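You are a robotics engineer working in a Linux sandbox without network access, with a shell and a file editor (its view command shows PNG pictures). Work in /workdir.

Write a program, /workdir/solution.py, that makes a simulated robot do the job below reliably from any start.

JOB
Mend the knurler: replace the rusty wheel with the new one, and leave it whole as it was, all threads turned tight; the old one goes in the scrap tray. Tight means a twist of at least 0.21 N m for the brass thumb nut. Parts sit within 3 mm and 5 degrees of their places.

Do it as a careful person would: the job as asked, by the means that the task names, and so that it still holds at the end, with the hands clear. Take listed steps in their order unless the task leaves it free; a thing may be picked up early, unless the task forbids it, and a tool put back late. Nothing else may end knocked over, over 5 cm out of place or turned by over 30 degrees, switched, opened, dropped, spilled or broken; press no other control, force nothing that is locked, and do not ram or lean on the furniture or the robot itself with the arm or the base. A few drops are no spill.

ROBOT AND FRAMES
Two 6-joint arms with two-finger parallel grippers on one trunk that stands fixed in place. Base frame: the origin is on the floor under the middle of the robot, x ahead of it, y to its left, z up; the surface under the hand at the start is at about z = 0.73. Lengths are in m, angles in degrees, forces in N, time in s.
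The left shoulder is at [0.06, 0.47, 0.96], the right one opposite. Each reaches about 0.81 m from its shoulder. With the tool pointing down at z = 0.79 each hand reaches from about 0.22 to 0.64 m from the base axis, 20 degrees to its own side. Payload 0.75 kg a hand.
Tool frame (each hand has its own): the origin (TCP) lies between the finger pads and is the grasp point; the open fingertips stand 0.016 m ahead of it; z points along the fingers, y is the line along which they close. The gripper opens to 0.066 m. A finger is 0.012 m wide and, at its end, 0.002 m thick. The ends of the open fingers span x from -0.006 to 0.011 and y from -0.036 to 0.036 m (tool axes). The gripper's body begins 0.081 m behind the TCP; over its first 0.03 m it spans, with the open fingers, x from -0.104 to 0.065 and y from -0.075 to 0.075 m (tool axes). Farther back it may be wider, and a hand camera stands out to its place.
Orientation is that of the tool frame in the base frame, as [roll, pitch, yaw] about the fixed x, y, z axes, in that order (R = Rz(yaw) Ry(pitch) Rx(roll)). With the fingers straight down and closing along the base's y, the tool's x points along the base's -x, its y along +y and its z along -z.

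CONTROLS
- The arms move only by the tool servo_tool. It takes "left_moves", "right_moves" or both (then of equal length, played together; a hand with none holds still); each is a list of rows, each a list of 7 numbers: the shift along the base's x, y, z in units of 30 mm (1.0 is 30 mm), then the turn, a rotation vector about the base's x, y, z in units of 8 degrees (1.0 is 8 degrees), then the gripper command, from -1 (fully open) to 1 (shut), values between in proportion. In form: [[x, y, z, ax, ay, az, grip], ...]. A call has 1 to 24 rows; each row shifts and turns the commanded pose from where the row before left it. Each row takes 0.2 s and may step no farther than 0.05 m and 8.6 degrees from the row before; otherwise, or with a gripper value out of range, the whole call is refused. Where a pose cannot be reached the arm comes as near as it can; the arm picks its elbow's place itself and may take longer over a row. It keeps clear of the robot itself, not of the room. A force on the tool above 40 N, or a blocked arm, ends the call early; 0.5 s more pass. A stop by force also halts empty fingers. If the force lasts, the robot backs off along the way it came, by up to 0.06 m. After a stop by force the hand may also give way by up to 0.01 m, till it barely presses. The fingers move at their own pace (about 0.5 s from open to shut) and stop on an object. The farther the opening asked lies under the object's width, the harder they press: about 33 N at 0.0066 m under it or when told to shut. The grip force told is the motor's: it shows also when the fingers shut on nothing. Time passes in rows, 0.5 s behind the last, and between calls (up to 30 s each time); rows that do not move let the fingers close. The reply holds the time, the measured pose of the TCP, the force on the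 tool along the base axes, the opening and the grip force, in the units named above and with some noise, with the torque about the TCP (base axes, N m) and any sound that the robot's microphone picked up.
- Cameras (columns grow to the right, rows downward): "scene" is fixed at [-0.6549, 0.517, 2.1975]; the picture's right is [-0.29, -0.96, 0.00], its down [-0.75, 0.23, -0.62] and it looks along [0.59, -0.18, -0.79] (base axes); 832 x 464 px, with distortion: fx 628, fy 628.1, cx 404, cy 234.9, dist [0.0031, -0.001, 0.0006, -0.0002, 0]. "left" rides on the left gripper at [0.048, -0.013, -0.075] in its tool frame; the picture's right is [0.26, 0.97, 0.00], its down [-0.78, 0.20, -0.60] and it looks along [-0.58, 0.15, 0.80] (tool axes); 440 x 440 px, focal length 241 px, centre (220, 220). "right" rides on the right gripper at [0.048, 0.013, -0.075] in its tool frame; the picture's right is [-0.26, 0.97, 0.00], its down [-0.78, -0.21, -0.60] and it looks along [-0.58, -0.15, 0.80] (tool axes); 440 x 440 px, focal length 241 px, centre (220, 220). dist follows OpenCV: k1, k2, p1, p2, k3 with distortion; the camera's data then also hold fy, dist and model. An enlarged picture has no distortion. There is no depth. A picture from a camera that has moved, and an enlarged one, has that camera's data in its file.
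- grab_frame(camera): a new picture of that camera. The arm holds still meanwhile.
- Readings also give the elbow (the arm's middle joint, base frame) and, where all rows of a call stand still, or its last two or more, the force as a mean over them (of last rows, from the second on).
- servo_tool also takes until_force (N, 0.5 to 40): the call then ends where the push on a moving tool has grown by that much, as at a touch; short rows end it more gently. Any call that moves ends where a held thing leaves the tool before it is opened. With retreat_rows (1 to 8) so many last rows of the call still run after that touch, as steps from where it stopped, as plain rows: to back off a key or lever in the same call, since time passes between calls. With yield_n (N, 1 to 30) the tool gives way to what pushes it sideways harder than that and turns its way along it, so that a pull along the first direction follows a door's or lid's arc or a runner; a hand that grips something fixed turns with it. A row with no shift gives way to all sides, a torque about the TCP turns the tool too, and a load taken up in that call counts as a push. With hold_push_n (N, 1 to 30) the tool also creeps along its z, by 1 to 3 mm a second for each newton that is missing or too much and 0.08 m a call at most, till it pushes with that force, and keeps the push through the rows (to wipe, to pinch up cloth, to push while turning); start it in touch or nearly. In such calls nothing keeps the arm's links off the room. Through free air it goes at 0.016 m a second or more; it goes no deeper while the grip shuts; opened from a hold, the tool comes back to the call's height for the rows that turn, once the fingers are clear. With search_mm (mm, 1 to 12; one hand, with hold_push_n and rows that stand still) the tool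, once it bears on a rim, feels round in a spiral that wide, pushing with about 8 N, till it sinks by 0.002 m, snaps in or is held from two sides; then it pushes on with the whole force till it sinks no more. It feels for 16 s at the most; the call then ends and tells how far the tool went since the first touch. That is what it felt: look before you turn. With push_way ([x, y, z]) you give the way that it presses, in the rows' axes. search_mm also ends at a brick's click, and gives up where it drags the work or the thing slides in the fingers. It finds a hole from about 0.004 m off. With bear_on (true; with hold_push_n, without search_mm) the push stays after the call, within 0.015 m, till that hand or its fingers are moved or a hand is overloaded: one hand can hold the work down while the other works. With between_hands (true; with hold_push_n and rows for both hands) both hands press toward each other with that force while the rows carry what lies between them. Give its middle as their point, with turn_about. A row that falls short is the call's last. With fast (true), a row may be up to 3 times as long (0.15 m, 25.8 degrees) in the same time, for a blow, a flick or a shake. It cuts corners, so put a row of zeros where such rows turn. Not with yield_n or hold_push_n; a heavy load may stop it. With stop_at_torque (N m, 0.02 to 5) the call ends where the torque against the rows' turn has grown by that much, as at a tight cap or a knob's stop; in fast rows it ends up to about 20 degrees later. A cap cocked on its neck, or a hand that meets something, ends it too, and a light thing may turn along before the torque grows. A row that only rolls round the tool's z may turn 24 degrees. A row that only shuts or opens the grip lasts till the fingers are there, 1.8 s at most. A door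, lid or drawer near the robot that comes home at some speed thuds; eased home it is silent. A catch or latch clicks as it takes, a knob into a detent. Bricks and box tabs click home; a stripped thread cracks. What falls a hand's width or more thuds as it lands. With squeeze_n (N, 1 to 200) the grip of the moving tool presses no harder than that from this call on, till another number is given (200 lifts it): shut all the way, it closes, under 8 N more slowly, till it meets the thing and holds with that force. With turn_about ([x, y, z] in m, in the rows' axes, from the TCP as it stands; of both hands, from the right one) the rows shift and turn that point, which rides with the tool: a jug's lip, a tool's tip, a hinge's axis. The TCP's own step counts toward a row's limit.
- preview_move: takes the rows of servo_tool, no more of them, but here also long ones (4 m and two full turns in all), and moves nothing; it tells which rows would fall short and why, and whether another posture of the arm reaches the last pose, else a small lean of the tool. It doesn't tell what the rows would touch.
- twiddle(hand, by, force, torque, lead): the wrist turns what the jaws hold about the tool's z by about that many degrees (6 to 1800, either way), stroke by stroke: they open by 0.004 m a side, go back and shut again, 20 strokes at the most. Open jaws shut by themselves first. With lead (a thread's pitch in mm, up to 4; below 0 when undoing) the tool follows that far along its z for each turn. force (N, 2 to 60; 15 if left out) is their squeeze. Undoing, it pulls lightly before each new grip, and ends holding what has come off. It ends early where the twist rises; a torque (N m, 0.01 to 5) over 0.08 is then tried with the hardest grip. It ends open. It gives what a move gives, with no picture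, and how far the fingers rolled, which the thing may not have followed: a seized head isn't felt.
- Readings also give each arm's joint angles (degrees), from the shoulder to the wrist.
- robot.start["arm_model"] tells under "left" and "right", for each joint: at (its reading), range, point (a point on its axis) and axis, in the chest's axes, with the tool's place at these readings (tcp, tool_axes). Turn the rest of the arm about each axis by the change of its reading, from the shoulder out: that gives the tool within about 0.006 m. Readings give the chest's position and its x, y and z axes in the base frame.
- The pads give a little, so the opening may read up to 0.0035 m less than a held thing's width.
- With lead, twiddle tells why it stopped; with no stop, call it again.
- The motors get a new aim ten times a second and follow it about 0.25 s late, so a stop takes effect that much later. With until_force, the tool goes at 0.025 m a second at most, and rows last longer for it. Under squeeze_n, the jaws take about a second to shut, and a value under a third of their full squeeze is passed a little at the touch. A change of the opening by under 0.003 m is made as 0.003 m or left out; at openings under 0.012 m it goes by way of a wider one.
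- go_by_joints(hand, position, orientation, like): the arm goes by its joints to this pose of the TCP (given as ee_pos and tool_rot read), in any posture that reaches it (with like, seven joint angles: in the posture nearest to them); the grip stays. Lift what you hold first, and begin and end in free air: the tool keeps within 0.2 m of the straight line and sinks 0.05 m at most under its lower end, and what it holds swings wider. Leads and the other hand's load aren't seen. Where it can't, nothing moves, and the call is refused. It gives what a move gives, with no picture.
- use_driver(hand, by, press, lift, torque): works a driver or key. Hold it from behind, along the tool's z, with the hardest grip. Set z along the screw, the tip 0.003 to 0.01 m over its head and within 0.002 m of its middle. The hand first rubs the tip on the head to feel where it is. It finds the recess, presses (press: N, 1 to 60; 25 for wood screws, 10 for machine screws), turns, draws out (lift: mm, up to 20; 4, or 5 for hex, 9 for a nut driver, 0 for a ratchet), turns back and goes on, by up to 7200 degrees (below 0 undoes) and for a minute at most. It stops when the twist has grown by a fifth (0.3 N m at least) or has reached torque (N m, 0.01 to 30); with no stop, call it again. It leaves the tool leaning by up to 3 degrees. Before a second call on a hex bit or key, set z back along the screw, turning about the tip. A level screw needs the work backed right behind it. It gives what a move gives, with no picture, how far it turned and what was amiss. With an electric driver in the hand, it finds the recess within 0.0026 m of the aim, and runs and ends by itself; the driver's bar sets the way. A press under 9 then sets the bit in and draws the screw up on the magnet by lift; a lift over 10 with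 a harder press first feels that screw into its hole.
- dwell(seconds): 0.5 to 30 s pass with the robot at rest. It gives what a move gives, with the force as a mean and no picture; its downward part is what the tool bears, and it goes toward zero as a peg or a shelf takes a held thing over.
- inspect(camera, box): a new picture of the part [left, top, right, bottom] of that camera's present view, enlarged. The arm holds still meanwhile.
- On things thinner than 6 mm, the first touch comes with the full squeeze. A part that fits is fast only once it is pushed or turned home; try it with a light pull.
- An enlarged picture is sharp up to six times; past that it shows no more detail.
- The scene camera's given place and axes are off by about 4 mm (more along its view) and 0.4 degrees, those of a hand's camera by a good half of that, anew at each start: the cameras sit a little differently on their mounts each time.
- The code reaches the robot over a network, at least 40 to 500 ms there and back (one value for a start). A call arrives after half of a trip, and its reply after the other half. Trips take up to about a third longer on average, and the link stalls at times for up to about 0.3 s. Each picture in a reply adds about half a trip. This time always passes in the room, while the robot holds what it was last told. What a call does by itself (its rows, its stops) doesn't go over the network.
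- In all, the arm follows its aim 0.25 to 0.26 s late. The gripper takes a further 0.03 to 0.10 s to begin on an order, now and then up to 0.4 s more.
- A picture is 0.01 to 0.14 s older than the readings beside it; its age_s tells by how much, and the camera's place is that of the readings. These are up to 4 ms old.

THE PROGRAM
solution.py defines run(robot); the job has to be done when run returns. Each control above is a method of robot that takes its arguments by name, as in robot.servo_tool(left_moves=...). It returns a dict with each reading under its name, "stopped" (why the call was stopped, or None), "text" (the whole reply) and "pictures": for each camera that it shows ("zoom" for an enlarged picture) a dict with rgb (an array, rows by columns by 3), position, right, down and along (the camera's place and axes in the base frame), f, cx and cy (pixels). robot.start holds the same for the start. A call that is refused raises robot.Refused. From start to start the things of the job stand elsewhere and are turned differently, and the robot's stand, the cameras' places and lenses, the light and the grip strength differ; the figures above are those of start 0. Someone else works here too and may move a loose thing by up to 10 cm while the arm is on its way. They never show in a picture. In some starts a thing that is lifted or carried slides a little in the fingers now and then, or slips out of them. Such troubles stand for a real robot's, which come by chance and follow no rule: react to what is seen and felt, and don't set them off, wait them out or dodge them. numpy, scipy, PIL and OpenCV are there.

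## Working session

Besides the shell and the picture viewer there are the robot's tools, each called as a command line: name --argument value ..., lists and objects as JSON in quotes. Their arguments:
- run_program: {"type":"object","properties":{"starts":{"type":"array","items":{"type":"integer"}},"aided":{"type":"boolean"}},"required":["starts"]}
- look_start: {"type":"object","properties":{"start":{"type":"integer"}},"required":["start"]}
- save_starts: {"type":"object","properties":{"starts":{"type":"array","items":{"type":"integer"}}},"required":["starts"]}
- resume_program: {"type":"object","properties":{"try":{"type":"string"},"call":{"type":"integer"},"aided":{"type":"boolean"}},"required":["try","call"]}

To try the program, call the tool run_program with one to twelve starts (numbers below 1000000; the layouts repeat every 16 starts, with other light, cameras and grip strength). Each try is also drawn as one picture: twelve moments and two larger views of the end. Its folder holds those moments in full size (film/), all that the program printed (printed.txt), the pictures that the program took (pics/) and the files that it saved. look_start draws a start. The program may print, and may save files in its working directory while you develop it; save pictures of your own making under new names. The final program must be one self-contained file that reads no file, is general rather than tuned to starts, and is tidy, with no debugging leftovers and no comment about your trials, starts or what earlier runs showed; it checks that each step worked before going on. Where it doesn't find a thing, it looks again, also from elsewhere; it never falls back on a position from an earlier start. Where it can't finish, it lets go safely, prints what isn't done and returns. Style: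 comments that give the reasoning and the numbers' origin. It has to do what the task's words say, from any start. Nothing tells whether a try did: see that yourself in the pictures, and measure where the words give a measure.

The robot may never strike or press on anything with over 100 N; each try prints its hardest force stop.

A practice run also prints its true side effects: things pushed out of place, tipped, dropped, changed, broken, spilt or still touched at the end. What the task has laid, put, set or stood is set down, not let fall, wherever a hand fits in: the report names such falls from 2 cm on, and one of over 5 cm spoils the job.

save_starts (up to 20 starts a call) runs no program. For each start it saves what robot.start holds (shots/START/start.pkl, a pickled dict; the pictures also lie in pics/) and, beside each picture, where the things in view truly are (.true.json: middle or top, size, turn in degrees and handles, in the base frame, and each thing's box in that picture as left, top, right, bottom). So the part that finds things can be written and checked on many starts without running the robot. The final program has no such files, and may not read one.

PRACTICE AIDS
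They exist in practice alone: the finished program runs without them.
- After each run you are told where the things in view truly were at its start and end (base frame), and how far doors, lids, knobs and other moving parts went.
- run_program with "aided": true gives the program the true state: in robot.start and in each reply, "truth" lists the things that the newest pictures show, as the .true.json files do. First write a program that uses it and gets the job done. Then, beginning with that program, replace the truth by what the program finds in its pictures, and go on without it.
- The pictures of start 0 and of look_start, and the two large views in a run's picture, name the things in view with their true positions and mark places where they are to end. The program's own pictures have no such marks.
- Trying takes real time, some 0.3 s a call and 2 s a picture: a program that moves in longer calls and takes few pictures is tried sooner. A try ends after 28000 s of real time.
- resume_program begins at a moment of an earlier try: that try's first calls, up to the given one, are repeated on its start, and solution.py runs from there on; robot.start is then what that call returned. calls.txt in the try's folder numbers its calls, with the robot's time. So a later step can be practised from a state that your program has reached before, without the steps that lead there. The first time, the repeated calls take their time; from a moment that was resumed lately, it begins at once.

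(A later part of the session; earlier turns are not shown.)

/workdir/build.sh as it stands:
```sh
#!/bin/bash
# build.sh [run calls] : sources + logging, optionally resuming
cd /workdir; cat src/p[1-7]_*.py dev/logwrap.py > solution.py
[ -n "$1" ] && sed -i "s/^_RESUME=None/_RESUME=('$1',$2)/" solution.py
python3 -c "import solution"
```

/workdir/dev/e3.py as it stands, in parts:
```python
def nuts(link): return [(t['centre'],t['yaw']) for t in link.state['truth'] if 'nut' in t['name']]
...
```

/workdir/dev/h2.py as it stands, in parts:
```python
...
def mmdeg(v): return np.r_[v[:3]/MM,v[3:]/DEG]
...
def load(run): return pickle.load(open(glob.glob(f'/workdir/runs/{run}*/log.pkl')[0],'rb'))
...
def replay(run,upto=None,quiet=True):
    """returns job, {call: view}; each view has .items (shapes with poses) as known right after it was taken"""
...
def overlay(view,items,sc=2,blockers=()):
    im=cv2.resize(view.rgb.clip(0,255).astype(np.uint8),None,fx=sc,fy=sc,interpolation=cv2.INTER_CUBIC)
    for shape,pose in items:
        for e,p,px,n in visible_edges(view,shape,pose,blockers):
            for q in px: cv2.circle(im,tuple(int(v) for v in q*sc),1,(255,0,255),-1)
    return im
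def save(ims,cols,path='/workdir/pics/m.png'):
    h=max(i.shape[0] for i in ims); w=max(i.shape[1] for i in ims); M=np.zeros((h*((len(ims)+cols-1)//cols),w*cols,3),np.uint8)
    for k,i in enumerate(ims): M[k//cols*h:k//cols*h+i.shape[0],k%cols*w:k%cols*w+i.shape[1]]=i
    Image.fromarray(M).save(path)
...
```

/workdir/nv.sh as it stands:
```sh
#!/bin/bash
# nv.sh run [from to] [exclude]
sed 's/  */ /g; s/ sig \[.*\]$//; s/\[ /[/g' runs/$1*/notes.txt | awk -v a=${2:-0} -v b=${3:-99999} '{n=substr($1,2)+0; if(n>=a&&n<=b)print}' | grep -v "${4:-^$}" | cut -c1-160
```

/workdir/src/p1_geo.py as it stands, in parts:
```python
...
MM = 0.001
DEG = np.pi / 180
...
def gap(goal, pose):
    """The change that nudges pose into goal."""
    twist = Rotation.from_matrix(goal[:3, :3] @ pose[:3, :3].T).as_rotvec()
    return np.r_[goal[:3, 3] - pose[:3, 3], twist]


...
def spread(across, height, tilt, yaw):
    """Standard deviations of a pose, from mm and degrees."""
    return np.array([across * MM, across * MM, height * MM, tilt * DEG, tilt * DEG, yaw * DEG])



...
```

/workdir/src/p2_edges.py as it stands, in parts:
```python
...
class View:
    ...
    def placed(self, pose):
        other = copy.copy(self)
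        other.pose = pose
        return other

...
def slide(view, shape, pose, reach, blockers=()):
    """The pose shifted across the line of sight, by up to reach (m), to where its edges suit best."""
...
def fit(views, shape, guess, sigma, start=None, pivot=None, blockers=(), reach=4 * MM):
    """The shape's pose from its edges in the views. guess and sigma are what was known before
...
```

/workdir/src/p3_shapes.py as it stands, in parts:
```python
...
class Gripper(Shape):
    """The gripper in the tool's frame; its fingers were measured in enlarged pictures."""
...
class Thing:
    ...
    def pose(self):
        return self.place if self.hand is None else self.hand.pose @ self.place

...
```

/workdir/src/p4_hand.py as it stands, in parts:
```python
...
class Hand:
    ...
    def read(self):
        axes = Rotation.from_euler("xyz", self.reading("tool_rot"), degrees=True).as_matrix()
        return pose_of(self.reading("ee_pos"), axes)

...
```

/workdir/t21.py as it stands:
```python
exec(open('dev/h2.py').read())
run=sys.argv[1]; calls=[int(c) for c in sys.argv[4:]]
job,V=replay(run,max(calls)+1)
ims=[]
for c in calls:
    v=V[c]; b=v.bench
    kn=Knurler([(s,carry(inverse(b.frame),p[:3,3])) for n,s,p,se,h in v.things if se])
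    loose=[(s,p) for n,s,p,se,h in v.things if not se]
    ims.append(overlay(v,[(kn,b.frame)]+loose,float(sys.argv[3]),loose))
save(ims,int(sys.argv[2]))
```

```bash
cd /workdir && ./nv.sh 021_start30 100 999 'regrip\|stroke\|fix\|anchor\|calib\|found'; grep -h 'met\|wring' runs/021_start21/notes.txt | cut -c1-90
```

```text
[100] grip the bridge left 0.0316 [0.11 0.55 -0.8 -0.32 -0.17 0.25] 32.7
[101] lifted 0.0316 [0.74 -1.04 4.71 -0.87 -0.52 -0.25] [0.3, -0.1, -4.1]
[104] held the bridge 0.8446 194 [-0.67 0.05 -1.31 0.06 0.08 0.2 ]
[105] SETBACK the left hand was stopped: stopped in row 4 (left hand): the held thing left the tool; the commanded pose is now the measured one
[110] check the bridge 0.37 274 [5.15 -3.34 -15.81 -0.35 2.99 0.88]
[111] check the bridge 0.9507 405 [-0.51 -1.25 1.91 0.09 -1.31 1. ]
[111] leg the bridge left 0.4502 lean 0 True take -89 put [-100.55 -97.92 -0. ] -89.89
[114] check the bridge 0.9496 281 [-6.03 -3.75 -1.65 -0.15 0.4 -1.59]
[118] grip the bridge left 0.0316 [-0.69 -0.88 0.12 0.42 0.03 0.26] 32.6
[119] lifted 0.0316 [0.93 -0.79 2.91 -0.47 -0.17 -0.16] [-1.1, 0.3, -4.8]
[122] held the bridge 0.8167 181 [-0.87 0.02 -0.24 0.09 -0.5 0.26]
[124] down the bridge [-1.58 -0.43 0.43 0. 0.02 0.09] [-4.3, 4.4, 8.3]
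[126] leg the rusty wheel right 4.337 lean 12 True take 60 put [170.2 4.16 2.71] 75
[137] grip the rusty wheel right 0.0476 [1.39 0.67 -0.07 -0.79 -0.16 0.02] 33.4
[138] lifted 0.0476 [1.76 2.44 14.89 1.73 -0.55 0.3 ] [0.1, -0.5, -6.7]
[141] check the scrap tray 0.68 89 [-3.8 0.66 -0.35 -0.06 0.01 0.2 ]
[142] held the rusty wheel 0.6273 64 [-1.64 -0.16 -0.31 -0.04 -1.13 -0.01]
[144] down the rusty wheel [0.59 1.24 1.45 0.33 -0.13 0.28] [-5.9, -5.3, 6.6]
[146] leg the new wheel left 12.22 lean 20 True take -15 put [0. 0. 28.] -45
[150] check the new wheel 0.8648 100 [-1.21 -3.39 0.96 -0.26 -0.2 0.05]
[153] grip the new wheel left 0.0466 [0.45 0.24 -0.78 -0.08 0.14 0.15] 33.1
[154] lifted 0.0466 [0.64 -0.75 12.51 -0.72 -0.9 -0.16] [1.2, -0.9, -7.4]
[158] held the new wheel 0.8527 88 [0.44 0.03 0.67 0.65 -0.19 -0.22]
[161] DRY [-0.97 -0.48 -0.47 0. 0.08 -0.03]
[164] lined True [-0.21 0.13 2.92 0.18 0.41 0.07]
[165] peck [1.21 -2.85 0.71 -0.51 0.12 -0.02] [0.5, 0.5, 2.7]
[166] press False None [-2.6, 2.0, 7.8] 0.0463
[166] sink [3.3 -5. 35.01 -1.15 -0.37 -0.05]
[167] press True stopped in row 3 (left hand): it sank and bears again, or is [1.2, -0.3, 1.9] 0.0461
[167] sink [0.09 -0.79 18.91 -1.38 -0.85 0.42]
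[167] SETBACK the new wheel did not find its pegs
[168] leg the new wheel left 0.1253 lean 19.96 True take None put [0. 0. 28.] -45
[172] held the new wheel 0.4753 54 [1.82 -0.04 -1.1 -0.08 1.67 0.03]
[175] DRY [-0.64 -0.2 -0.22 0.01 0.03 0.08]
[183] lined True [0.45 -0.05 1.54 -0.84 0.47 0.26]
[184] peck [-1.51 0.66 -4.84 -0.55 0.89 0.22] [-1.0, 1.3, 0.3]
[185] press False None [-2.4, 4.2, 6.3] 0.0461
[185] sink [-1.55 0.31 17.25 -0.69 0.75 0.02]
[186] press True stopped in row 3 (left hand): it sank and bears again, or is [-0.9, 1.6, 3.0] 0.0461
[186] sink [-1.82 0.31 0.43 -0.98 0.18 -0.2 ]
[191] check the new wheel 0.9428 100 [-0.06 -0.06 0.03 0. -0.05 0. ]
[191] leg the bridge left 6.911 lean 0 True take -89.79 put [0. 0. 51.] -89.89
[194] check the bridge 0.901 255 [3.5 2.63 3.97 1. -0.65 0.59]
[198] grip the bridge left 0.0316 [-0.73 -0.5 -0.56 0.84 -0.28 0.35] 33.2
[199] SETBACK the left hand was stopped: stopped in row 8 (left hand): the held thing left the tool; the commanded pose is now the measured one
[204] check the bridge 0.2528 152 [-7.83 -2.75 -0.28 0.05 -0.55 -0.93]
[205] check the bridge 0.9616 404 [-1.34 -0.23 6.46 0.74 -2.02 0.79]
[205] leg the bridge left 6.922 lean 0 True take -89.2 put [0. 0. 51.] -89.89
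[208] check the bridge 0.9496 251 [-10.95 -9.9 -3.03 0.33 0.36 -1.4 ]
[214] grip the bridge left 0.0315 [1.27 -0.5 -1.37 0.59 0.49 0.33] 32.7
[215] lifted 0.0315 [-0.84 1.23 2.3 0.4 0.68 -0.44] [0.2, 0.1, -5.0]
[218] held the bridge 0.8991 194 [-0.56 0.01 -0.07 -0.09 0.67 0.21]
[221] DRY [0. 0. 0. 0. 0. 0.]
[222] lined True [-0.12 0.42 2.87 -0.11 0.02 -0.03]
[223] peck [0.2 -0.34 0.06 -0.31 -0.08 -0.03] [-0.3, 0.1, 6.5]
[224] press False None [0.0, 0.5, 8.2] 0.0316
[224] sink [0.3 -0.44 16.56 -0.31 -0.08 -0.03]
[225] press True stopped in row 3 (left hand): it sank and bears again, or is [5.3, -5.0, 2.0] 0.0316
[225] sink [-2.75 -1.38 -0.87 -2.51 -1.21 -0.39]
[230] check the bridge 0.9094 251 [-0.25 0.56 0.35 0.08 -0.4 -0.07]
[230] leg a thumb nut right 2.199 lean 0 True take 45 put [58. 0. 61.] 90
[234] check a thumb nut 0.8021 64 [1.04 0.27 -0.14 0.01 0.04 -0. ]
[237] grip a thumb nut right 0.0287 [-0.99 -0.61 -1.56 -0.09 -0.37 0.14] 33
[238] lifted 0.0287 [1.26 1.86 -0.51 0.4 0.16 -0.23] [-1.1, -0.3, -3.5]
[241] held a thumb nut 0.897 60 [-1.78 0.06 -0.74 -0. 0.3 -0. ]
[244] DRY [0.31 0.42 -0.24 0.15 -0.04 0.11]
[252] lined False [1.98 -0.7 0.05 -0.49 -0.5 -0.19]
[253] peck [1.84 -0.67 0.06 -0.4 -0.4 -0.29] [-3.4, -5.0, 3.1]
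[254] started [1.26 2.71 6.25 1.29 1.11 -158.73] [8.1, 9.9, -5.3]
[255] pull 14.08 2.6 [2.5, 3.6, -19.2] 0.0281
[288] met 4.444 -158.1 -0.1983 [0.1, np.float64(0.10117706983916346), np.float64(0.04908825527426866), np.float64(0.02794969531156854), np.float64(0.11950486613
[291] wring -160.6 0.0288 0.3681 [0.3, 0.22]
[296] check a thumb nut 0.8966 58 [0.59 0.12 -0.15 -0.23 0.84 0. ]
[296] leg a thumb nut left 2.115 lean 0 True take 15 put [-58. -0. 61.] -90
[300] check a thumb nut 0.8108 65 [0.09 0.48 0.17 0. 0.05 -0. ]
[305] grip a thumb nut left 0.0288 [-0.04 0.87 -1.33 -0.51 0.14 -0.01] 32.9
[306] lifted 0.0288 [-0.19 1.08 2.65 0.44 -0.04 0.23] [0.0, 0.5, -3.4]
[309] held a thumb nut 0.8671 59 [0.19 0.1 -0.06 -0.03 0.47 0. ]
[312] DRY [0.26 0.1 0.22 0.07 -0.02 -0.41]
[317] lined True [0.15 -0.57 3.58 0.3 0.23 0.45]
[318] peck [-0.94 -0.27 -0.12 0.3 0.21 0.05] [1.0, -1.2, 5.8]
[319] started [-0.66 -1.27 6.6 -2.16 1.61 -118.36] [-4.3, 2.9, -3.0]
[320] pull 12.59 0.1 [1.7, -2.6, -18.3] 0.0284
[359] met 5.333 151.2 -0.2247 [0.1, np.float64(0.12238634469219929), np.float64(0.14308523902393433), np.float64(0.10201220289277615), np.float64(0.122977254563
[362] wring 149 0.0283 0.3154 [0.27, 0.2]
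[367] check a thumb nut 0.4538 24 [0.6 -0.09 -0.21 1.52 1.52 0. ]
[367] GAVE UP a thumb nut does not sit in its place
[369] real 915 s cpu 15 clock [616.7]
[231] met 4.444 -151.9 -0.3286 [0.1, np.float64(0.14116368484566677), np.float64(0.1233559
[234] wring -154.4 0.0281 0.3423 [0.27, 0.24]
[299] met 4.444 -154 -0.3893 [0.1, np.float64(0.0916684403009698), np.float64(0.1042056610
[302] wring -155.7 0.0281 0.3599 [0.3, 0.26]
```

View /workdir/runs/021_start42/film.png

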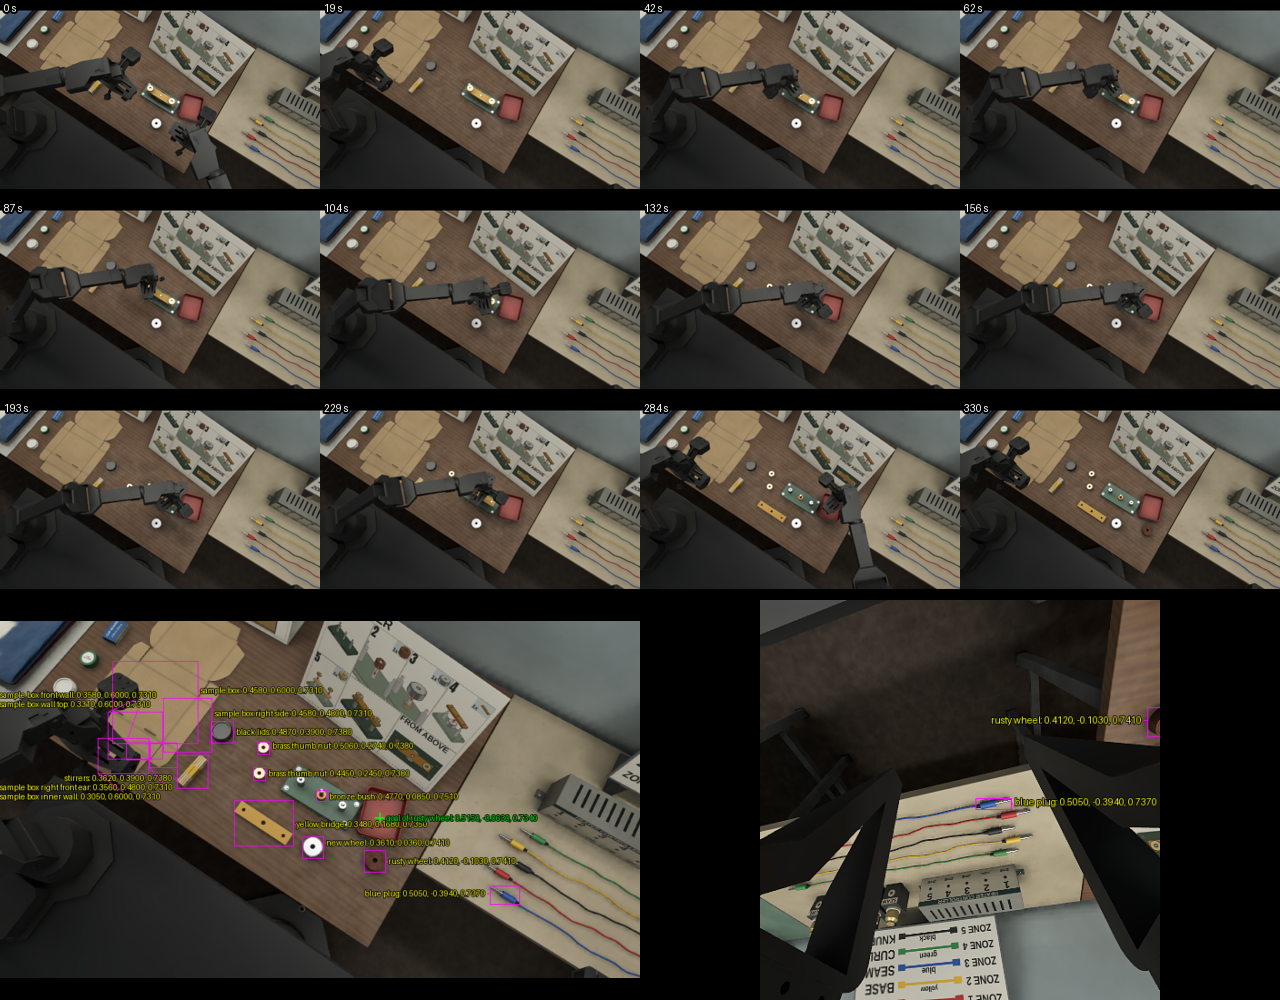

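```bash
cd /workdir && ./nv.sh 021_start32 10 24; python3 - <<'EOF'
exec(open('dev/h2.py').read())
st,log=load('021_start32')
for i in list(range(15,24))+list(range(257,266)):
    n,k,r=log[i]
    rows=k.get('left_moves')
    print(i+1,n,len(rows) if rows else '',np.round(np.sum(rows,0)[:6]*[30,30,30,8,8,8],1) if rows else '',r.get('left_joint angles',[0])[-1],r.get('left_torque'),r.get('left_width'),(r.get('stopped') or '')[:200], [t['yaw'] for t in r.get('truth',[]) if 'nut' in t['name']])
print(log[259][2]['text'])
EOF
sed -n 18,24p runs/021_start32/calls.txt | cut -c1-100
```

```text
[10] check the new wheel 0.1371 27 [-2.06 -18.15 -1.01 0.03 -0. -0. ]
[11] check the new wheel 0.1971 23 [-1.48 -2.79 -0.25 0.06 0.03 -0.02]
[12] check the scrap tray 0.06061 12 [-8.35 -6.64 -0.25 0.02 -0.01 -4.79]
[14] fix left True True 0.6135 427 err [0.71 0.52 -2.93 -4.68 0.07 0.21]
[15] check the new wheel 0.947 108 [-2.29 0.03 -0.21 -0.05 0.02 0. ]
[16] check the scrap tray 0.4211 106 [0.08 -1.06 -0.7 0.06 0.11 -0.05]
[16] anchor [286.62 265.34] -46.24 [array([0.25, 0.28, -2.93, -4.68, 0.07, 0.31]), array([0.25, 0.28, -2.93, -4.68, 0.07, 0.31]), array([0.25, 0.28, -2.93, -4.6
[16] found the new wheel [245.25 147.65 729.79] 0.1036
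[16] found the scrap tray [391.71 94.82 729.3 ] -53.94
[18] fix left False True 0.8264 513 err [2.74 1.74 -1.12 -3.84 -0.63 1.92]
[22] regrip [1.57 -0.9 -0.78 -0.46 -0.34 3.29] [-0.33 0.5 -0.68 -0.09 0.34 1.04]
[24] stroke 0.0284 162.2 -0.116
16 inspect   0 None None  [-45.0, -45.0]
17 servo_tool 13 [ -96.3  129.5 -179.4   -0.1    5.1  -85.2] 13.3 [0.05, 0.07, 0.06] 0.043  [-45.0, -45.0]
18 inspect   0 None None  [-45.0, -45.0]
19 servo_tool 2 [16.9 29.5 -9.9  0.3  1.9 -1.8] 2.3 [0.04, 0.02, 0.03] 0.043  [-45.0, -45.0]
20 servo_tool 2 [ -2.3  -0.5 -36.6   0.6   0.3  -0. ] 3.7 [0.0, 0.04, -0.02] 0.043  [-45.0, -45.0]
21 servo_tool 10 [   3.7   -2.5    4.2   -0.6    8.7 -163.2] -159.3 [-0.05, -0.08, 0.05] 0.043  [-45.0, -45.0]
22 servo_tool 1 [ 1.4 -0.8 -0.  -0.2 -0.6  2.8] -156.9 [0.03, 0.09, -0.01] 0.043  [-45.0, -45.0]
23 servo_tool 2 [-0.1  0.   0.   0.   0.  -0. ] -156.8 [-0.19, 0.04, 0.01] 0.0285  [-45.0, -45.0]
24 servo_tool 16 [  0.1   0.1   0.   -2.5 -17.3 319.6] 162.3 [0.19, -0.05, -0.12] 0.0284  [-84.0, -45.0]
258 servo_tool 2 [-0.1  0.   0.   0.   0.   0.1] 160.8 [-0.1, 0.07, -0.01] 0.0287  [91.0, 81.0]
259 servo_tool 24 [  -0.    -0.    -0.    -4.2   10.1 -179.6] -18.6 [0.0, -0.27, 0.11] 0.0287  [91.0, -99.0]
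260 servo_tool 18 [  -0.    -0.    -0.    -3.3    7.9 -140.6] -157.1 [-0.03, 0.06, -0.2] 0.0286 stopped in row 18 (left hand): the torque grew by the amount asked; the commanded pose is now the measured one [91.0, 121.0]
261 servo_tool 2 [ 0.   0.   0.  -0.1  0.3 -4. ] -159.5 [0.12, 0.01, 0.48] 0.0286  [91.0, 120.0]
262 dwell   -159.8 [0.16, -0.04, 0.32] 0.0286  [91.0, 119.0]
263 dwell   -159.9 [0.11, 0.02, 0.3] 0.0286  [91.0, 119.0]
264 servo_tool 2 [-0. -0. -0.  0. -0.  0.] -160.6 [0.0, 0.05, 0.02] 0.0426  [91.0, 119.0]
265 servo_tool 3 [ 2.7 -2.7 42.7 -0.8 -0.8  0. ] -160.6 [-0.03, -0.08, -0.01] 0.0426  [91.0, 119.0]
266 servo_tool 2 [-20.5  50.9  -3.    0.6   0.5   0.2] -164.1 [0.01, 0.03, 0.08] 0.0426  [91.0, 119.0]
clock: 475.5
left_ee_pos: [0.3224, 0.2224, 0.8153]
left_tool_rot: [-176.7, 3.3, -22.9]
left_wrist_force: [0.5, -0.5, 0.8]
left_torque: [-0.03, 0.06, -0.2]
left_width: 0.0286
left_grasp_force: 33.4
left_joint angles: [44.3, 20.0, 0.0, 113.7, -2.4, 50.6, -157.1]
left_elbow: [0.1729, 0.3589, 1.2221]
right_ee_pos: [0.2679, -0.4, 0.9962]
right_tool_rot: [-179.7, -0.6, -179.7]
right_wrist_force: [0.0, -0.1, -0.4]
right_torque: [-0.04, 0.01, -0.01]
right_width: 0.066
right_grasp_force: 0.0
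right_joint angles: [18.6, -24.8, 0.0, 126.6, -0.1, 78.9, 18.4]
right_elbow: [-0.0081, -0.4932, 1.257]
left joints allow a turn about the tool's z of: [20.0, -330.0]
chest position: [-0.0002, -0.0, 0.9601]
chest axes: [[1.0, 0.0, 0.0], [0.0, 1.0, 0.0], [0.0, 0.0, 1.0]]
stopped in row 18 (left hand): the torque grew by the amount asked; the commanded pose is now the measured one
18 18.4 s inspect
19 19.7 s servo_tool
20 20.7 s servo_tool
21 23.5 s servo_tool
22 24.3 s servo_tool
23 26.0 s servo_tool
24 29.8 s servo_tool
```

```bash
cd /workdir && cat > solution.py <<'EOF'
import numpy as np
from scipy.spatial.transform import Rotation as R
def run(robot):
    st=[robot.start]; out=[]
    def z(): return R.from_euler('xyz',st[0]['left_tool_rot'],degrees=True).as_matrix()[:,2]
    def step(d,n=1):
        st[0]=r=robot.servo_tool(left_moves=[[0,0,0,*(-z()*d/8/n),1]]*n)
        t=-z()@r['left_torque']
        out.append('%.1f/%d/%.2f'%(r['left_joint angles'][-1],[t['yaw'] for t in r['truth'] if 'nut' in t['name']][0],t))
        if 'sound' in r['text'] or 'crack' in r['text']: out.append(r['text'][-200:])
    def flush(s): print(s,' '.join(out)); out.clear()
    for i in range(22): step(3)
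    flush('undo')
    for i in range(34): step(-3)
    flush('tight')
    for i in range(22): step(3)
    flush('undo')
EOF
```

```text
(no output)
```

resume_program --try "021_start32" --call 23 --aided true

```text
start 32: the program ran to its end; ended at 90 s after 78 calls; force stops 0; side effects: kn nut0 is still touched; picture: runs/022_start32/film.png
truly, at the start (base frame, m): new wheel middle [0.239, 0.137, 0.741], turned -37.0 degrees; yellow bridge middle [0.277, 0.256, 0.786], turned -45.0 degrees; brass thumb nut middle [0.236, 0.297, 0.799], turned -45.0 degrees; brass thumb nut middle [0.318, 0.215, 0.799], turned -45.0 degrees; rusty wheel middle [0.277, 0.256, 0.769], turned -45.0 degrees; scrap tray top [0.386, 0.087, 0.734], turned 129.0 degrees; leaflet middle [0.439, 0.491, 0.863], turned -55.0 degrees; scrap tray middle [0.386, 0.087, 0.745], turned -51.0 degrees; red plug middle [0.639, -0.009, 0.737], turned -135.0 degrees; blue plug middle [0.636, -0.063, 0.737], turned -135.0 degrees
truly, at the end (base frame, m): new wheel middle [0.239, 0.137, 0.741], turned -37.0 degrees; yellow bridge middle [0.277, 0.256, 0.786], turned -45.0 degrees; brass thumb nut middle [0.236, 0.297, 0.799], turned 5.0 degrees; brass thumb nut middle [0.318, 0.215, 0.799], turned -45.0 degrees; scrap tray top [0.386, 0.087, 0.734], turned 129.0 degrees; scrap tray middle [0.386, 0.087, 0.745], turned -51.0 degrees; leaflet middle [0.439, 0.491, 0.863], turned -55.0 degrees
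undo -153.9/-42/-0.09 -150.9/-39/-0.09 -147.8/-36/-0.07 -145.6/-34/-0.16 -141.5/-30/-0.05 -138.3/-27/-0.04 -135.9/-25/-0.11 -133.2/-22/-0.13 -129.0/-18/0.00 -126.5/-16/-0.12 -123.3/-12/-0.16 -120.2/-9/-0.10 -117.2/-6/-0.08 -114.0/-3/-0.07 -111.0/0/-0.09 -107.1/3/-0.08 -104.3/6/-0.08 -101.2/9/-0.08 -98.2/12/-0.08 -95.1/15/-0.09 -91.9/18/-0.10 -88.6/22/-0.05
tight -90.7/20/0.11 -93.6/17/0.12 -97.5/13/0.05 -99.8/11/0.15 -103.2/8/0.07 -107.5/4/-0.03 -109.7/2/0.12 -112.8/-1/0.15 -115.8/-4/0.07 -119.1/-7/0.11 -121.9/-10/0.07 -125.0/-13/0.07 -128.4/-16/0.08 -131.3/-19/0.08 -134.4/-22/0.07 -137.5/-25/0.06 -140.7/-28/0.10 -144.0/-31/0.11 -147.4/-34/0.06 -150.6/-37/0.08 -152.8/-39/0.21 -156.3/-43/0.10 -159.7/-46/0.11 -162.7/-49/0.16 -165.1/-51/0.19 -168.7/-54/0.17 -171.7/-56/0.16 -174.0/-57/0.25 -174.6/-57/0.33 -174.8/-58/0.19 -174.8/-58/0.18 -174.8/-58/0.25 -174.9/-58/0.20 -175.0/-59/0.24
undo -173.3/-58/-0.25 -169.5/-55/-0.21 -167.5/-53/-0.28 -163.8/-49/-0.11 -161.3/-47/-0.23 -157.4/-43/-0.09 -155.0/-40/-0.14 -151.5/-37/-0.05 -148.4/-34/-0.06 -145.3/-31/-0.03 -142.1/-28/-0.08 -138.8/-25/-0.01 -135.9/-22/-0.08 -132.6/-19/-0.05 -129.6/-16/-0.02 -126.5/-13/-0.01 -123.3/-9/-0.03 -120.1/-6/-0.03 -117.0/-3/-0.02 -114.0/-1/-0.05 -110.8/2/-0.04 -107.7/5/-0.02
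```

```bash
cd /workdir && cat > solution.py <<'EOF'
import numpy as np
from scipy.spatial.transform import Rotation as R
def run(robot):
    st=[robot.start]; out=[]
    def z(): return R.from_euler('xyz',st[0]['left_tool_rot'],degrees=True).as_matrix()[:,2]
    def step(d,n=1,g=1,say=True,**k):
        st[0]=r=robot.servo_tool(left_moves=[[0,0,0,*(-z()*d/8/n),g]]*n,**k)
        t=-z()@r['left_torque']
        if say: out.append('%.1f/%d/%.2f/%.1f%s'%(r['left_joint angles'][-1],[t['yaw'] for t in r['truth'] if 'nut' in t['name']][0],t,r['left_width']*1000,'S'+r['stopped'][15:17] if r['stopped'] else ''))
        if 'sound' in r['text'] or 'crack' in r['text']: out.append(r['text'][-200:])
    def flush(s): print(s,' '.join(out)); out.clear()
    step(0,1,-0.3); step(240,12,-0.3); step(0,1,1); step(30,4); flush('prep')
    for T in (0.05,0.1,0.15,0.2,0.25,0.3,0.35,0.4,0.45):
        step(0,1,-0.3,False); step(0,1,1)
        step(-36,24,stop_at_torque=T); flush(T)
    step(0,1,-0.3,False); step(0,1,1)
    for i in range(20): step(3)
    flush('undo')
EOF
```

```text
(no output)
```

resume_program --try "021_start32" --call 23 --aided true

```text
start 32: the program ran to its end; ended at 108 s after 53 calls; force stops 0; side effects: kn nut0 is still touched; picture: runs/023_start32/film.png
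truly, at the start (base frame, m): new wheel middle [0.239, 0.137, 0.741], turned -37.0 degrees; yellow bridge middle [0.277, 0.256, 0.786], turned -45.0 degrees; brass thumb nut middle [0.236, 0.297, 0.799], turned -45.0 degrees; brass thumb nut middle [0.318, 0.215, 0.799], turned -45.0 degrees; rusty wheel middle [0.277, 0.256, 0.769], turned -45.0 degrees; scrap tray top [0.386, 0.087, 0.734], turned 129.0 degrees; leaflet middle [0.439, 0.491, 0.863], turned -55.0 degrees; scrap tray middle [0.386, 0.087, 0.745], turned -51.0 degrees; red plug middle [0.639, -0.009, 0.737], turned -135.0 degrees; blue plug middle [0.636, -0.063, 0.737], turned -135.0 degrees
truly, at the end (base frame, m): new wheel middle [0.239, 0.137, 0.741], turned -37.0 degrees; yellow bridge middle [0.277, 0.256, 0.786], turned -45.0 degrees; brass thumb nut middle [0.236, 0.297, 0.799], turned -23.0 degrees; brass thumb nut middle [0.318, 0.215, 0.799], turned -45.0 degrees; rusty wheel middle [0.277, 0.256, 0.769], turned -45.0 degrees; scrap tray top [0.386, 0.087, 0.734], turned 129.0 degrees; scrap tray middle [0.386, 0.087, 0.745], turned -51.0 degrees; leaflet middle [0.439, 0.491, 0.863], turned -55.0 degrees
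prep -156.9/-45/0.06/42.5 81.0/-45/-0.05/42.5 81.4/-45/-0.09/28.9 112.0/-15/-0.15/28.8
0.05 112.5/-15/-0.01/28.8 76.1/-50/0.16/28.8
0.1 75.6/-50/0.05/28.8 67.7/-55/-0.05/28.7S6 
0.15 68.3/-55/0.07/28.7 55.0/-60/-0.21/28.2S10
0.2 55.8/-60/0.04/28.3 52.4/-62/-0.16/28.2S4 
0.25 53.7/-62/0.04/28.3 49.6/-63/-0.03/28.3S4 
0.3 50.0/-63/0.06/28.3 47.6/-65/-0.04/28.3S3 
0.35 48.6/-65/-0.02/28.2 45.9/-65/0.02/28.3S3 
0.4 46.5/-66/0.17/28.3 10.9/-69/0.47/28.2
0.45 10.0/-69/0.27/28.5 -25.8/-70/0.57/28.6
undo -26.7/-70/0.03/28.9 -24.2/-70/-0.12/28.6 -21.2/-70/-0.20/28.3 -18.5/-70/-0.26/28.2 -15.3/-70/-0.42/28.2 -12.7/-70/-0.56/28.3 -9.3/-67/-0.47/28.3 -5.8/-63/-0.45/28.3 -2.6/-60/-0.31/28.3 0.3/-57/-0.27/28.3 3.9/-54/-0.23/28.3 6.9/-50/-0.16/28.3 9.8/-48/-0.17/28.3 12.8/-45/-0.12/28.3 15.8/-42/-0.17/28.3 18.8/-38/-0.15/28.3 21.8/-35/-0.13/28.3 25.1/-32/-0.12/28.3 28.2/-29/-0.15/28.3 31.3/-26/-0.07/28.3 34.3/-23/-0.13/28.3
```

```bash
cd /workdir && ./build.sh; python3 t22.py 021_start30 new 158 167 2>&1 | cut -c1-130 | tail -10;  python3 t22.py 021_start30 bridge 219 225 2>&1 | cut -c1-130 | tail -7; python3 t22.py 021_start30 nut0 243 255 2>&1 | cut -c1-170 | tail -13;  python3 t22.py 021_start32 nut0 175 180 2>&1 | cut -c1-170 | tail -6
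```

```text
160 servo est [ 0.44  0.72 86.12] [-0.07  0.12 44.99]  true [ 1.  1. 85.] -3.0{'tilt': 1, 'foot_top_z': [0.804, 0.826]}
161 inspe est [ 0.44  0.72 86.12] [-0.07  0.12 44.99]  true [ 1.  1. 85.] -3.0{'tilt': 1, 'foot_top_z': [0.804, 0.827]}
162 servo est [ 0.79  1.56 77.92] [-0.08 -0.17 45.2 ]  true [ 1.  2. 77.] -3.0{'tilt': 1, 'foot_top_z': [0.796, 0.819]}
163 servo est [-1.56  0.18 76.43] [ 0.12  0.62 45.26]  true [-1.  0. 76.] -3.0{'tilt': 1, 'foot_top_z': [0.794, 0.817]}
164 servo est [-0.09 -0.13 76.92] [-0.16  0.42 44.96]  true [ 1.  0. 76.] -3.0{'tilt': 1, 'foot_top_z': [0.795, 0.818]}
165 servo est [ 2.75  1.22 74.71] [-0.45 -0.28 44.86]  true [ 3.  2. 74.] -3.0{'tilt': 1, 'foot_top_z': [0.792, 0.815]}
166 servo est [ 4.79  3.22 74.01] [-0.55 -1.08 44.84]  true [ 5.  4. 74.] -2.0{'tilt': 2, 'foot_top_z': [0.792, 0.816]}
167 servo est [ 0.53 -0.08 57.9 ] [-0.38 -1.57 45.31]  true [ 0.  0. 58.] 0.0{'tilt': 5, 'foot_top_z': [0.774, 0.802]}
Trying again: the new wheel did not find its pegs
replay ended: End('end') 167
220 servo est [-0.43  0.56 86.87] [-0.03 -0.11  0.17]  true [-1.  3. 86.] 0.0{'tilt': 1, 'foot_top_z': [0.81, 0.823]}
221 inspe est [-0.43  0.56 86.87] [-0.03 -0.11  0.17]  true [-1.  3. 86.] 0.0{'tilt': 1, 'foot_top_z': [0.81, 0.822]}
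222 servo est [-0.43 -0.12 75.37] [-0.02 -0.11 -0.03]  true [-1.  2. 75.] 0.0{'tilt': 1, 'foot_top_z': [0.799, 0.811]}
223 servo est [ 0.31  0.2  72.56] [ 0.08 -0.31 -0.03]  true [-1.  3. 72.] 0.0{'tilt': 0, 'foot_top_z': [0.797, 0.807]}
224 servo est [ 0.41  0.3  72.56] [ 0.08 -0.31 -0.03]  true [-1.  3. 72.] 0.0{'tilt': 0, 'foot_top_z': [0.797, 0.807]}
225 servo est [ 1.16 -2.85 55.13] [ 1.21 -2.5  -0.41]  true [ 0.  0. 56.] 0.0{'tilt': 1, 'foot_top_z': [0.781, 0.791]}
replay ended: End('end') 225
244 inspe est [56.33  0.63 89.98] [  -0.21   -0.02 -179.93]  true [57. -2. 90.] 144.0{'tilt': 0, 'foot_top_z': [0.812, 0.828]}
245 servo est [56.47 -0.19 77.37] [  -0.11    0.17 -179.82]  true [58. -2. 77.] 144.0{'tilt': 0, 'foot_top_z': [0.799, 0.815]}
246 servo est [58.05  0.14 76.85] [ -0.2    0.59 179.8 ]  true [59. -2. 77.] 144.0{'tilt': 1, 'foot_top_z': [0.799, 0.815]}
247 servo est [58.15  0.04 76.85] [ -0.2    0.59 179.8 ]  true [59. -2. 77.] 144.0{'tilt': 1, 'foot_top_z': [0.799, 0.815]}
248 servo est [58.37 -0.06 76.95] [ -0.2    0.69 179.8 ]  true [60. -2. 77.] 144.0{'tilt': 1, 'foot_top_z': [0.799, 0.815]}
249 servo est [58.03 -0.68 76.75] [ -0.1    0.49 179.79]  true [59. -2. 77.] 144.0{'tilt': 1, 'foot_top_z': [0.799, 0.815]}
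250 servo est [58.49 -0.95 78.94] [   0.19    0.78 -179.99]  true [60. -3. 79.] 144.0{'tilt': 1, 'foot_top_z': [0.801, 0.817]}
251 servo est [58.07 -0.63 78.95] [   0.09    0.68 -179.9 ]  true [59. -3. 79.] 144.0{'tilt': 1, 'foot_top_z': [0.801, 0.817]}
252 servo est [58.64  1.9  75.55] [ -0.5    0.49 179.7 ]  true [58.  0. 75.] 133.0{'tilt': 0, 'foot_top_z': [0.797, 0.813]}
253 servo est [58.62  1.79 75.56] [ -0.4    0.4  179.59]  true [58.  0. 75.] 133.0{'tilt': 0, 'foot_top_z': [0.797, 0.813]}
254 servo est [55.43  1.16 75.25] [ 1.05  0.61 21.15]  true [58.  0. 74.] -25.0{'tilt': 0, 'foot_top_z': [0.796, 0.812]}
255 servo est [56.62  1.05 77.86] [ 0.52  0.39 20.46]  true [58.  0. 74.] -25.0{'tilt': 0, 'foot_top_z': [0.796, 0.812]}
replay ended: End('end') 255
176 inspe est [-58.84  -0.43  85.19] [-0.16  0.52  1.01]  true [-56.57   1.41  87.  ] 107.0{'tilt': 2, 'foot_top_z': [0.808, 0.826]}
177 servo est [-57.5   -0.34  78.09] [-0.16  0.52  0.91]  true [-55.86   2.12  80.  ] 107.0{'tilt': 2, 'foot_top_z': [0.801, 0.819]}
178 servo est [-57.47   0.14  73.5 ] [0.03 0.32 1.12]  true [-55.86   2.12  75.  ] 108.0{'tilt': 2, 'foot_top_z': [0.797, 0.814]}
179 servo est [-59.79  -2.85  72.72] [   0.29    2.42 -155.39]  true [-57.98   0.    74.  ] -49.0{'tilt': 0, 'foot_top_z': [0.796, 0.812]}
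180 servo est [-60.41  -3.1   74.25] [  -0.07    1.67 -156.53]  true [-57.98   0.    74.  ] -50.0{'tilt': 0, 'foot_top_z': [0.796, 0.812]}
replay ended: End('end') 180
```

```bash
cd /workdir && python3 t22.py 021_start30 bridge 213 221 2>&1 | cut -c1-110 | tail -10 | head -9; python3 t22.py 021_start30 nut0 233 244 2>&1 | cut -c1-110 | tail -13; grep -h '^\[\(217\|218\|221\|240\|241\|244\)\]' runs/021_start30/notes.txt | sed 's/  */ /g' | cut -c1-200; python3 t21.py 021_start30 3 0.8 217 218 221 240 241 244 >/dev/null
```

```text
213 servo est [-104.33  -96.35    8.43] [ 1.67  1.06 -0.71]  true [-102.  -98.    5.] 0.0{'tilt': 0, 'foot_top
214 servo est [-104.33  -96.35    8.43] [ 1.67  1.06 -0.71]  true [-102.  -95.    5.] 0.0{'tilt': 0, 'foot_top
215 servo est [-104.33  -95.24  106.04] [ 0.68  0.1  -0.27]  true [-101.  -96.  102.] 0.0{'tilt': 0, 'foot_top
216 servo est [ -0.88 -35.72 104.37] [-0.21  0.4  -0.37]  true [  2. -37. 100.] -1.0{'tilt': 1, 'foot_top_z': 
217 inspe est [ -0.88 -35.72 104.37] [-0.21  0.4  -0.37]  true [  2. -37. 100.] -1.0{'tilt': 1, 'foot_top_z': 
218 inspe est [  2.07 -38.28 100.83] [-1.17 -0.27 -0.73]  true [  3. -36. 100.] -1.0{'tilt': 1, 'foot_top_z': 
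219 servo est [  0.26   1.71 107.48] [-0.14 -0.01  0.57]  true [ -1.   4. 107.] 0.0{'tilt': 1, 'foot_top_z': [
220 servo est [-0.43  0.56 86.87] [-0.03 -0.11  0.17]  true [-1.  3. 86.] 0.0{'tilt': 1, 'foot_top_z': [0.81, 
221 inspe est [-0.43  0.56 86.87] [-0.03 -0.11  0.17]  true [-1.  3. 86.] 0.0{'tilt': 1, 'foot_top_z': [0.81, 
233 servo est [ 227.65 -114.77    8.  ] [  0.     0.   134.58]  true [ 228. -114.    8.] 100.0{'tilt': 0, 'foo
234 inspe est [ 227.65 -114.77    8.  ] [  0.     0.   134.58]  true [ 228. -114.    8.] 100.0{'tilt': 0, 'foo
235 servo est [ 227.38 -113.72    7.86] [  0.03   0.02 134.58]  true [ 228. -114.    8.] 100.0{'tilt': 0, 'foo
236 servo est [ 227.38 -113.72    7.86] [  0.03   0.02 134.58]  true [ 228. -114.    8.] 100.0{'tilt': 0, 'foo
237 servo est [ 227.38 -113.72    7.86] [  0.03   0.02 134.58]  true [ 227. -114.    8.] 101.0{'tilt': 0, 'foo
238 servo est [ 228.65 -114.3   108.06] [ -0.39  -0.2  135.12]  true [ 228. -116.  108.] 101.0{'tilt': 0, 'foo
239 servo est [ 61.9  -33.36 104.75] [  0.49   0.32 179.65]  true [ 61. -35. 105.] 144.0{'tilt': 1, 'foot_top_
240 inspe est [ 61.9  -33.36 104.75] [  0.49   0.32 179.65]  true [ 60. -35. 106.] 144.0{'tilt': 1, 'foot_top_
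241 inspe est [ 61.35 -33.09 104.53] [  1.09  -0.02 179.98]  true [ 60. -35. 105.] 144.0{'tilt': 1, 'foot_top_
242 servo est [ 57.9   -0.26 107.18] [   0.19   -0.13 -179.83]  true [ 59.  -2. 107.] 144.0{'tilt': 0, 'foot_t
243 servo est [56.33  0.63 89.98] [  -0.21   -0.02 -179.93]  true [57. -2. 90.] 144.0{'tilt': 0, 'foot_top_z':
244 inspe est [56.33  0.63 89.98] [  -0.21   -0.02 -179.93]  true [57. -2. 90.] 144.0{'tilt': 0, 'foot_top_z':
replay ended: End('end') 244
[217] fix left False True 0.7695 123 err [-4.16 -1.57 0.22 -2.66 -0.27 -3.11] sig [0.25 0.34 0.33 0.25 0.17 0.15]
[218] held the bridge 0.8991 194 [-0.56 0.01 -0.07 -0.09 0.67 0.21] sig [0.11 0.05 0.13 0.39 0.12 0.05] at [ 4.1 0.01 16.56]
[221] fix left False False 0.2895 43 err [-4.16 -1.57 0.22 -2.66 -0.27 -3.11] sig [0.34 0.8 1.43 0.49 0.31 0.34]
[221] DRY [0. 0. 0. 0. 0. 0.]
[240] fix right False True 0.8284 370 err [ 2.59 4.47 1.28 1.34 2.3 -0.04] sig [0.19 0.13 0.26 0.09 0.13 0.05]
[241] held a thumb nut 0.897 60 [-1.78 0.06 -0.74 -0. 0.3 -0. ] sig [0.55 0.13 0.75 0.45 1.18 0.5 ] at [-2.77 0.06 19.7 ]
[244] fix right False True 0.7681 304 err [2.89 4.84 1.04 1.49 2.26 0.07] sig [0.16 0.1 0.21 0.1 0.14 0.05]
[244] DRY [ 0.31 0.42 -0.24 0.15 -0.04 0.11]
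```

View /workdir/pics/m.png

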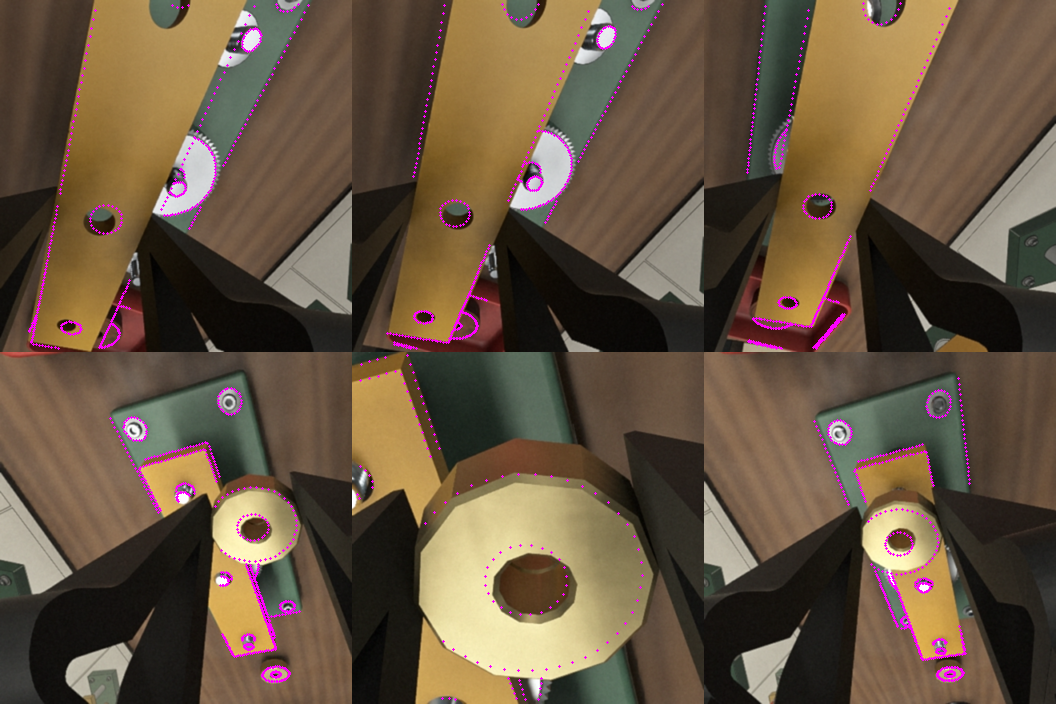

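```bash
cd /workdir && cat dev/h2.py | head -70
```

```text
import pickle,sys,json,glob,re,time,numpy as np,cv2
from PIL import Image
exec(''.join(open(f).read() for f in sorted(glob.glob('/workdir/src/p*.py'))))
np.set_printoptions(precision=2,suppress=True,linewidth=220)
def mmdeg(v): return np.r_[v[:3]/MM,v[3:]/DEG]
QUIET=[False]; CALL=[0]
def note(*a):
    if not QUIET[0]: print('[%d]'%CALL[0],*[('%.4g'%x if isinstance(x,float) else x) for x in a])
class End(Exception): pass
def load(run): return pickle.load(open(glob.glob(f'/workdir/runs/{run}*/log.pkl')[0],'rb'))
def rgb_of(p): return cv2.imdecode(p['png'],1)
class Replay:
    replay=True
    class Refused(Exception): pass
    def __init__(s,run,upto=None):
        s.start,s.log=load(run); s.i=0; s.upto=upto or len(s.log)
    def __getattr__(s,n):
        def f(**k):
            if s.i>=s.upto: raise End('end')
            m,kk,r=s.log[s.i]; s.i+=1; CALL[0]=s.i
            if m!=n: raise End(f'call {s.i}: asked {n}, logged {m}')
            if 'refused' in r: raise s.Refused(r['refused'])
            return {**r,'pictures':{a:{**p,'rgb':rgb_of(p)} for a,p in r.get('pictures',{}).items()}}
        return f
def replay(run,upto=None,quiet=True):
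    """returns job, {call: view}; each view has .items (shapes with poses) as known right after it was taken"""
    V={}; old=Hand.look; job=Job(Replay(run,upto)); QUIET[0]=quiet
    def look(self,*a,**k):
        v=old(self,*a,**k); v.tool=self.pose; v.bench=copy.copy(job.bench); v.things=[(t.name,t.shape,t.pose,t.seated,t.hand is not None) for t in job.bench.things if t.place is not None]; v.camera=self.camera; V[CALL[0]]=v; return v
    Hand.look=look
    try: job.mend()
    except (End,Trouble,Setback) as e: print('replay ended:',repr(e),CALL[0])
    finally: Hand.look=old; QUIET[0]=False
    return job,V
def overlay(view,items,sc=2,blockers=()):
    im=cv2.resize(view.rgb.clip(0,255).astype(np.uint8),None,fx=sc,fy=sc,interpolation=cv2.INTER_CUBIC)
    for shape,pose in items:
        for e,p,px,n in visible_edges(view,shape,pose,blockers):
            for q in px: cv2.circle(im,tuple(int(v) for v in q*sc),1,(255,0,255),-1)
    return im
def save(ims,cols,path='/workdir/pics/m.png'):
    h=max(i.shape[0] for i in ims); w=max(i.shape[1] for i in ims); M=np.zeros((h*((len(ims)+cols-1)//cols),w*cols,3),np.uint8)
    for k,i in enumerate(ims): M[k//cols*h:k//cols*h+i.shape[0],k%cols*w:k%cols*w+i.shape[1]]=i
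    Image.fromarray(M).save(path)
def flat(view,pose,r,n=500):
    a=np.linspace(-r,r,n); X,Y=np.meshgrid(a,-a); return view.colours(view.pixels(carry(pose,np.stack([X,Y,0*X],-1)))).clip(0,255).astype(np.uint8)
def radial(view,pose,rs,a0=0,a1=360):
    A,Rr=np.meshgrid(np.radians(np.linspace(a0,a1,180)),rs); return tone(view.colours(view.pixels(carry(pose,np.stack([Rr*np.cos(A),Rr*np.sin(A),0*A],-1)))))
def load_views(f):
    out={}
    for k,d in pickle.load(open(f,'rb')).items():
        w=View.__new__(View); w.__dict__.update(d); out[k]=w
    return out
def ground(bench):
    im=np.zeros((*bench.ground.shape,3),np.uint8); im[bench.ground==1]=(150,110,70); im[bench.ground==-1]=(200,200,255)
    for shape,pose in bench.all_but():
        for so in shape.solids:
            i,j=cells_of(carry(pose,rim_of(so))); cv2.polylines(im,[cv2.convexHull(np.column_stack([j,i]).astype(np.int32))],True,(0,255,0))
    return im[::-1,::-1].copy()
def scatter(panels,cols=3,W=480,H=360):
    ims=[]
    for title,x,y,*c in panels:
        x,y=np.array(x,float),np.array(y,float); im=np.full((H,W,3),255,np.uint8)
        fx=lambda v:int(45+(v-x.min())/(np.ptp(x)+1e-9)*(W-55)); fy=lambda v:int(H-25-(v-y.min())/(np.ptp(y)+1e-9)*(H-50))
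        for v in np.linspace(x.min(),x.max(),6): cv2.line(im,(fx(v),20),(fx(v),H-20),(225,)*3); cv2.putText(im,'%.3g'%v,(fx(v)-18,H-6),0,0.4,(0,0,0))
        for v in np.linspace(y.min(),y.max(),6): cv2.line(im,(40,fy(v)),(W,fy(v)),(225,)*3); cv2.putText(im,'%.3g'%v,(0,fy(v)+4),0,0.4,(0,0,0))
        for k,(a,b) in enumerate(zip(x,y)): cv2.circle(im,(fx(a),fy(b)),2,[(0,0,220),(220,0,0),(0,160,0),(200,120,0)][int(c[0][k])%4] if c else (0,0,220),-1)
        cv2.putText(im,title,(60,14),0,0.5,(0,0,0)); ims.append(im)
    save(ims,cols)
class FakeHand:
```

```bash
cd /workdir && cat > t29.py <<'EOF'
exec(open('dev/h2.py').read())
job,V=replay('021_start30',245)
nut=job.bench.nuts[0]; hand=job.hands[1]
print(nut.place[:3,3]/MM, mmdeg(gap(hand.camera,hand.mount)))
ims=[]
for c in (240,241,244):
    v=V[c].placed(hand.camera)
    f=fit([v],nut.shape,nut.place,np.r_[np.array([3,3,3])*MM,np.array([2,3,.5])*DEG],slide(v,nut.shape,nut.place,6*MM),reach=2*MM)
    print(c,f.share,f.count,f.pose[:3,3]/MM,mmdeg(f.sigma))
    v2=copy.copy(v); v2.covered=v.covered*0
    g=Gripper(0.0287)
    f2=fit([v2],g,np.eye(4),spread(3,3,.15,.15),reach=3*MM); print('  fingers',f2.share,mmdeg(gap(f2.pose,np.eye(4))))
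    ims.append(overlay(v2,[(nut.shape,nut.place),(g,np.eye(4))],1))
save(ims,3)
EOF
python3 t29.py; grep calibrate runs/021_*/notes.txt
```

```text
Trying again: the left hand was stopped: stopped in row 4 (left hand): the held thing left the tool; the commanded pose is now the measured one
Trying again: the new wheel did not find its pegs
Trying again: the left hand was stopped: stopped in row 8 (left hand): the held thing left the tool; the commanded pose is now the measured one
replay ended: End('end') 245
[-2.77  0.06 19.7 ] [ 2.13  1.14 -3.85  0.03 -0.03 -0.04]
240 0.8969731141487208 60.0 [-2.85  0.16 19.64] [0.87 0.32 0.86 1.07 1.37 0.5 ]
  fingers 0.7155399409395435 [-0.49 -0.15  0.92  0.05 -0.   -0.06]
241 0.8970065838936334 59.99999999999999 [-2.65  0.1  19.56] [0.8  0.3  0.79 0.97 1.23 0.5 ]
  fingers 0.7583582389172004 [-0.63 -0.19  1.41  0.02 -0.   -0.01]
244 0.8864728043816262 59.0 [-2.7  -0.   19.72] [0.89 0.34 0.88 1.1  1.38 0.5 ]
  fingers 0.5564489738544637 [-0.41 -0.08  0.76  0.03 -0.   -0.04]
runs/021_start21/notes.txt:[5] calibrate left 0.8978 [-2.83  0.84  4.92  0.07  0.05 -0.09]
runs/021_start21/notes.txt:[114] calibrate right 0.9569 [-0.77 -3.08  1.82  0.08  0.03 -0.17]
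runs/021_start30/notes.txt:[5] calibrate left 0.9442 [-3.15 -0.59  0.29 -0.08  0.05  0.16]
runs/021_start30/notes.txt:[16] calibrate right 0.9373 [-2.07 -1.13  3.89 -0.03  0.03  0.04]
runs/021_start32/notes.txt:[5] calibrate left 0.8043 [ 1.29 -0.24  2.33 -0.07  0.05  0.17]
runs/021_start42/notes.txt:[5] calibrate left 0.9017 [-2.18 -1.5  -2.03 -0.09  0.06  0.17]
runs/021_start42/notes.txt:[16] calibrate right 0.9463 [-0.33 -0.97  1.49 -0.04  0.06  0.04]
```

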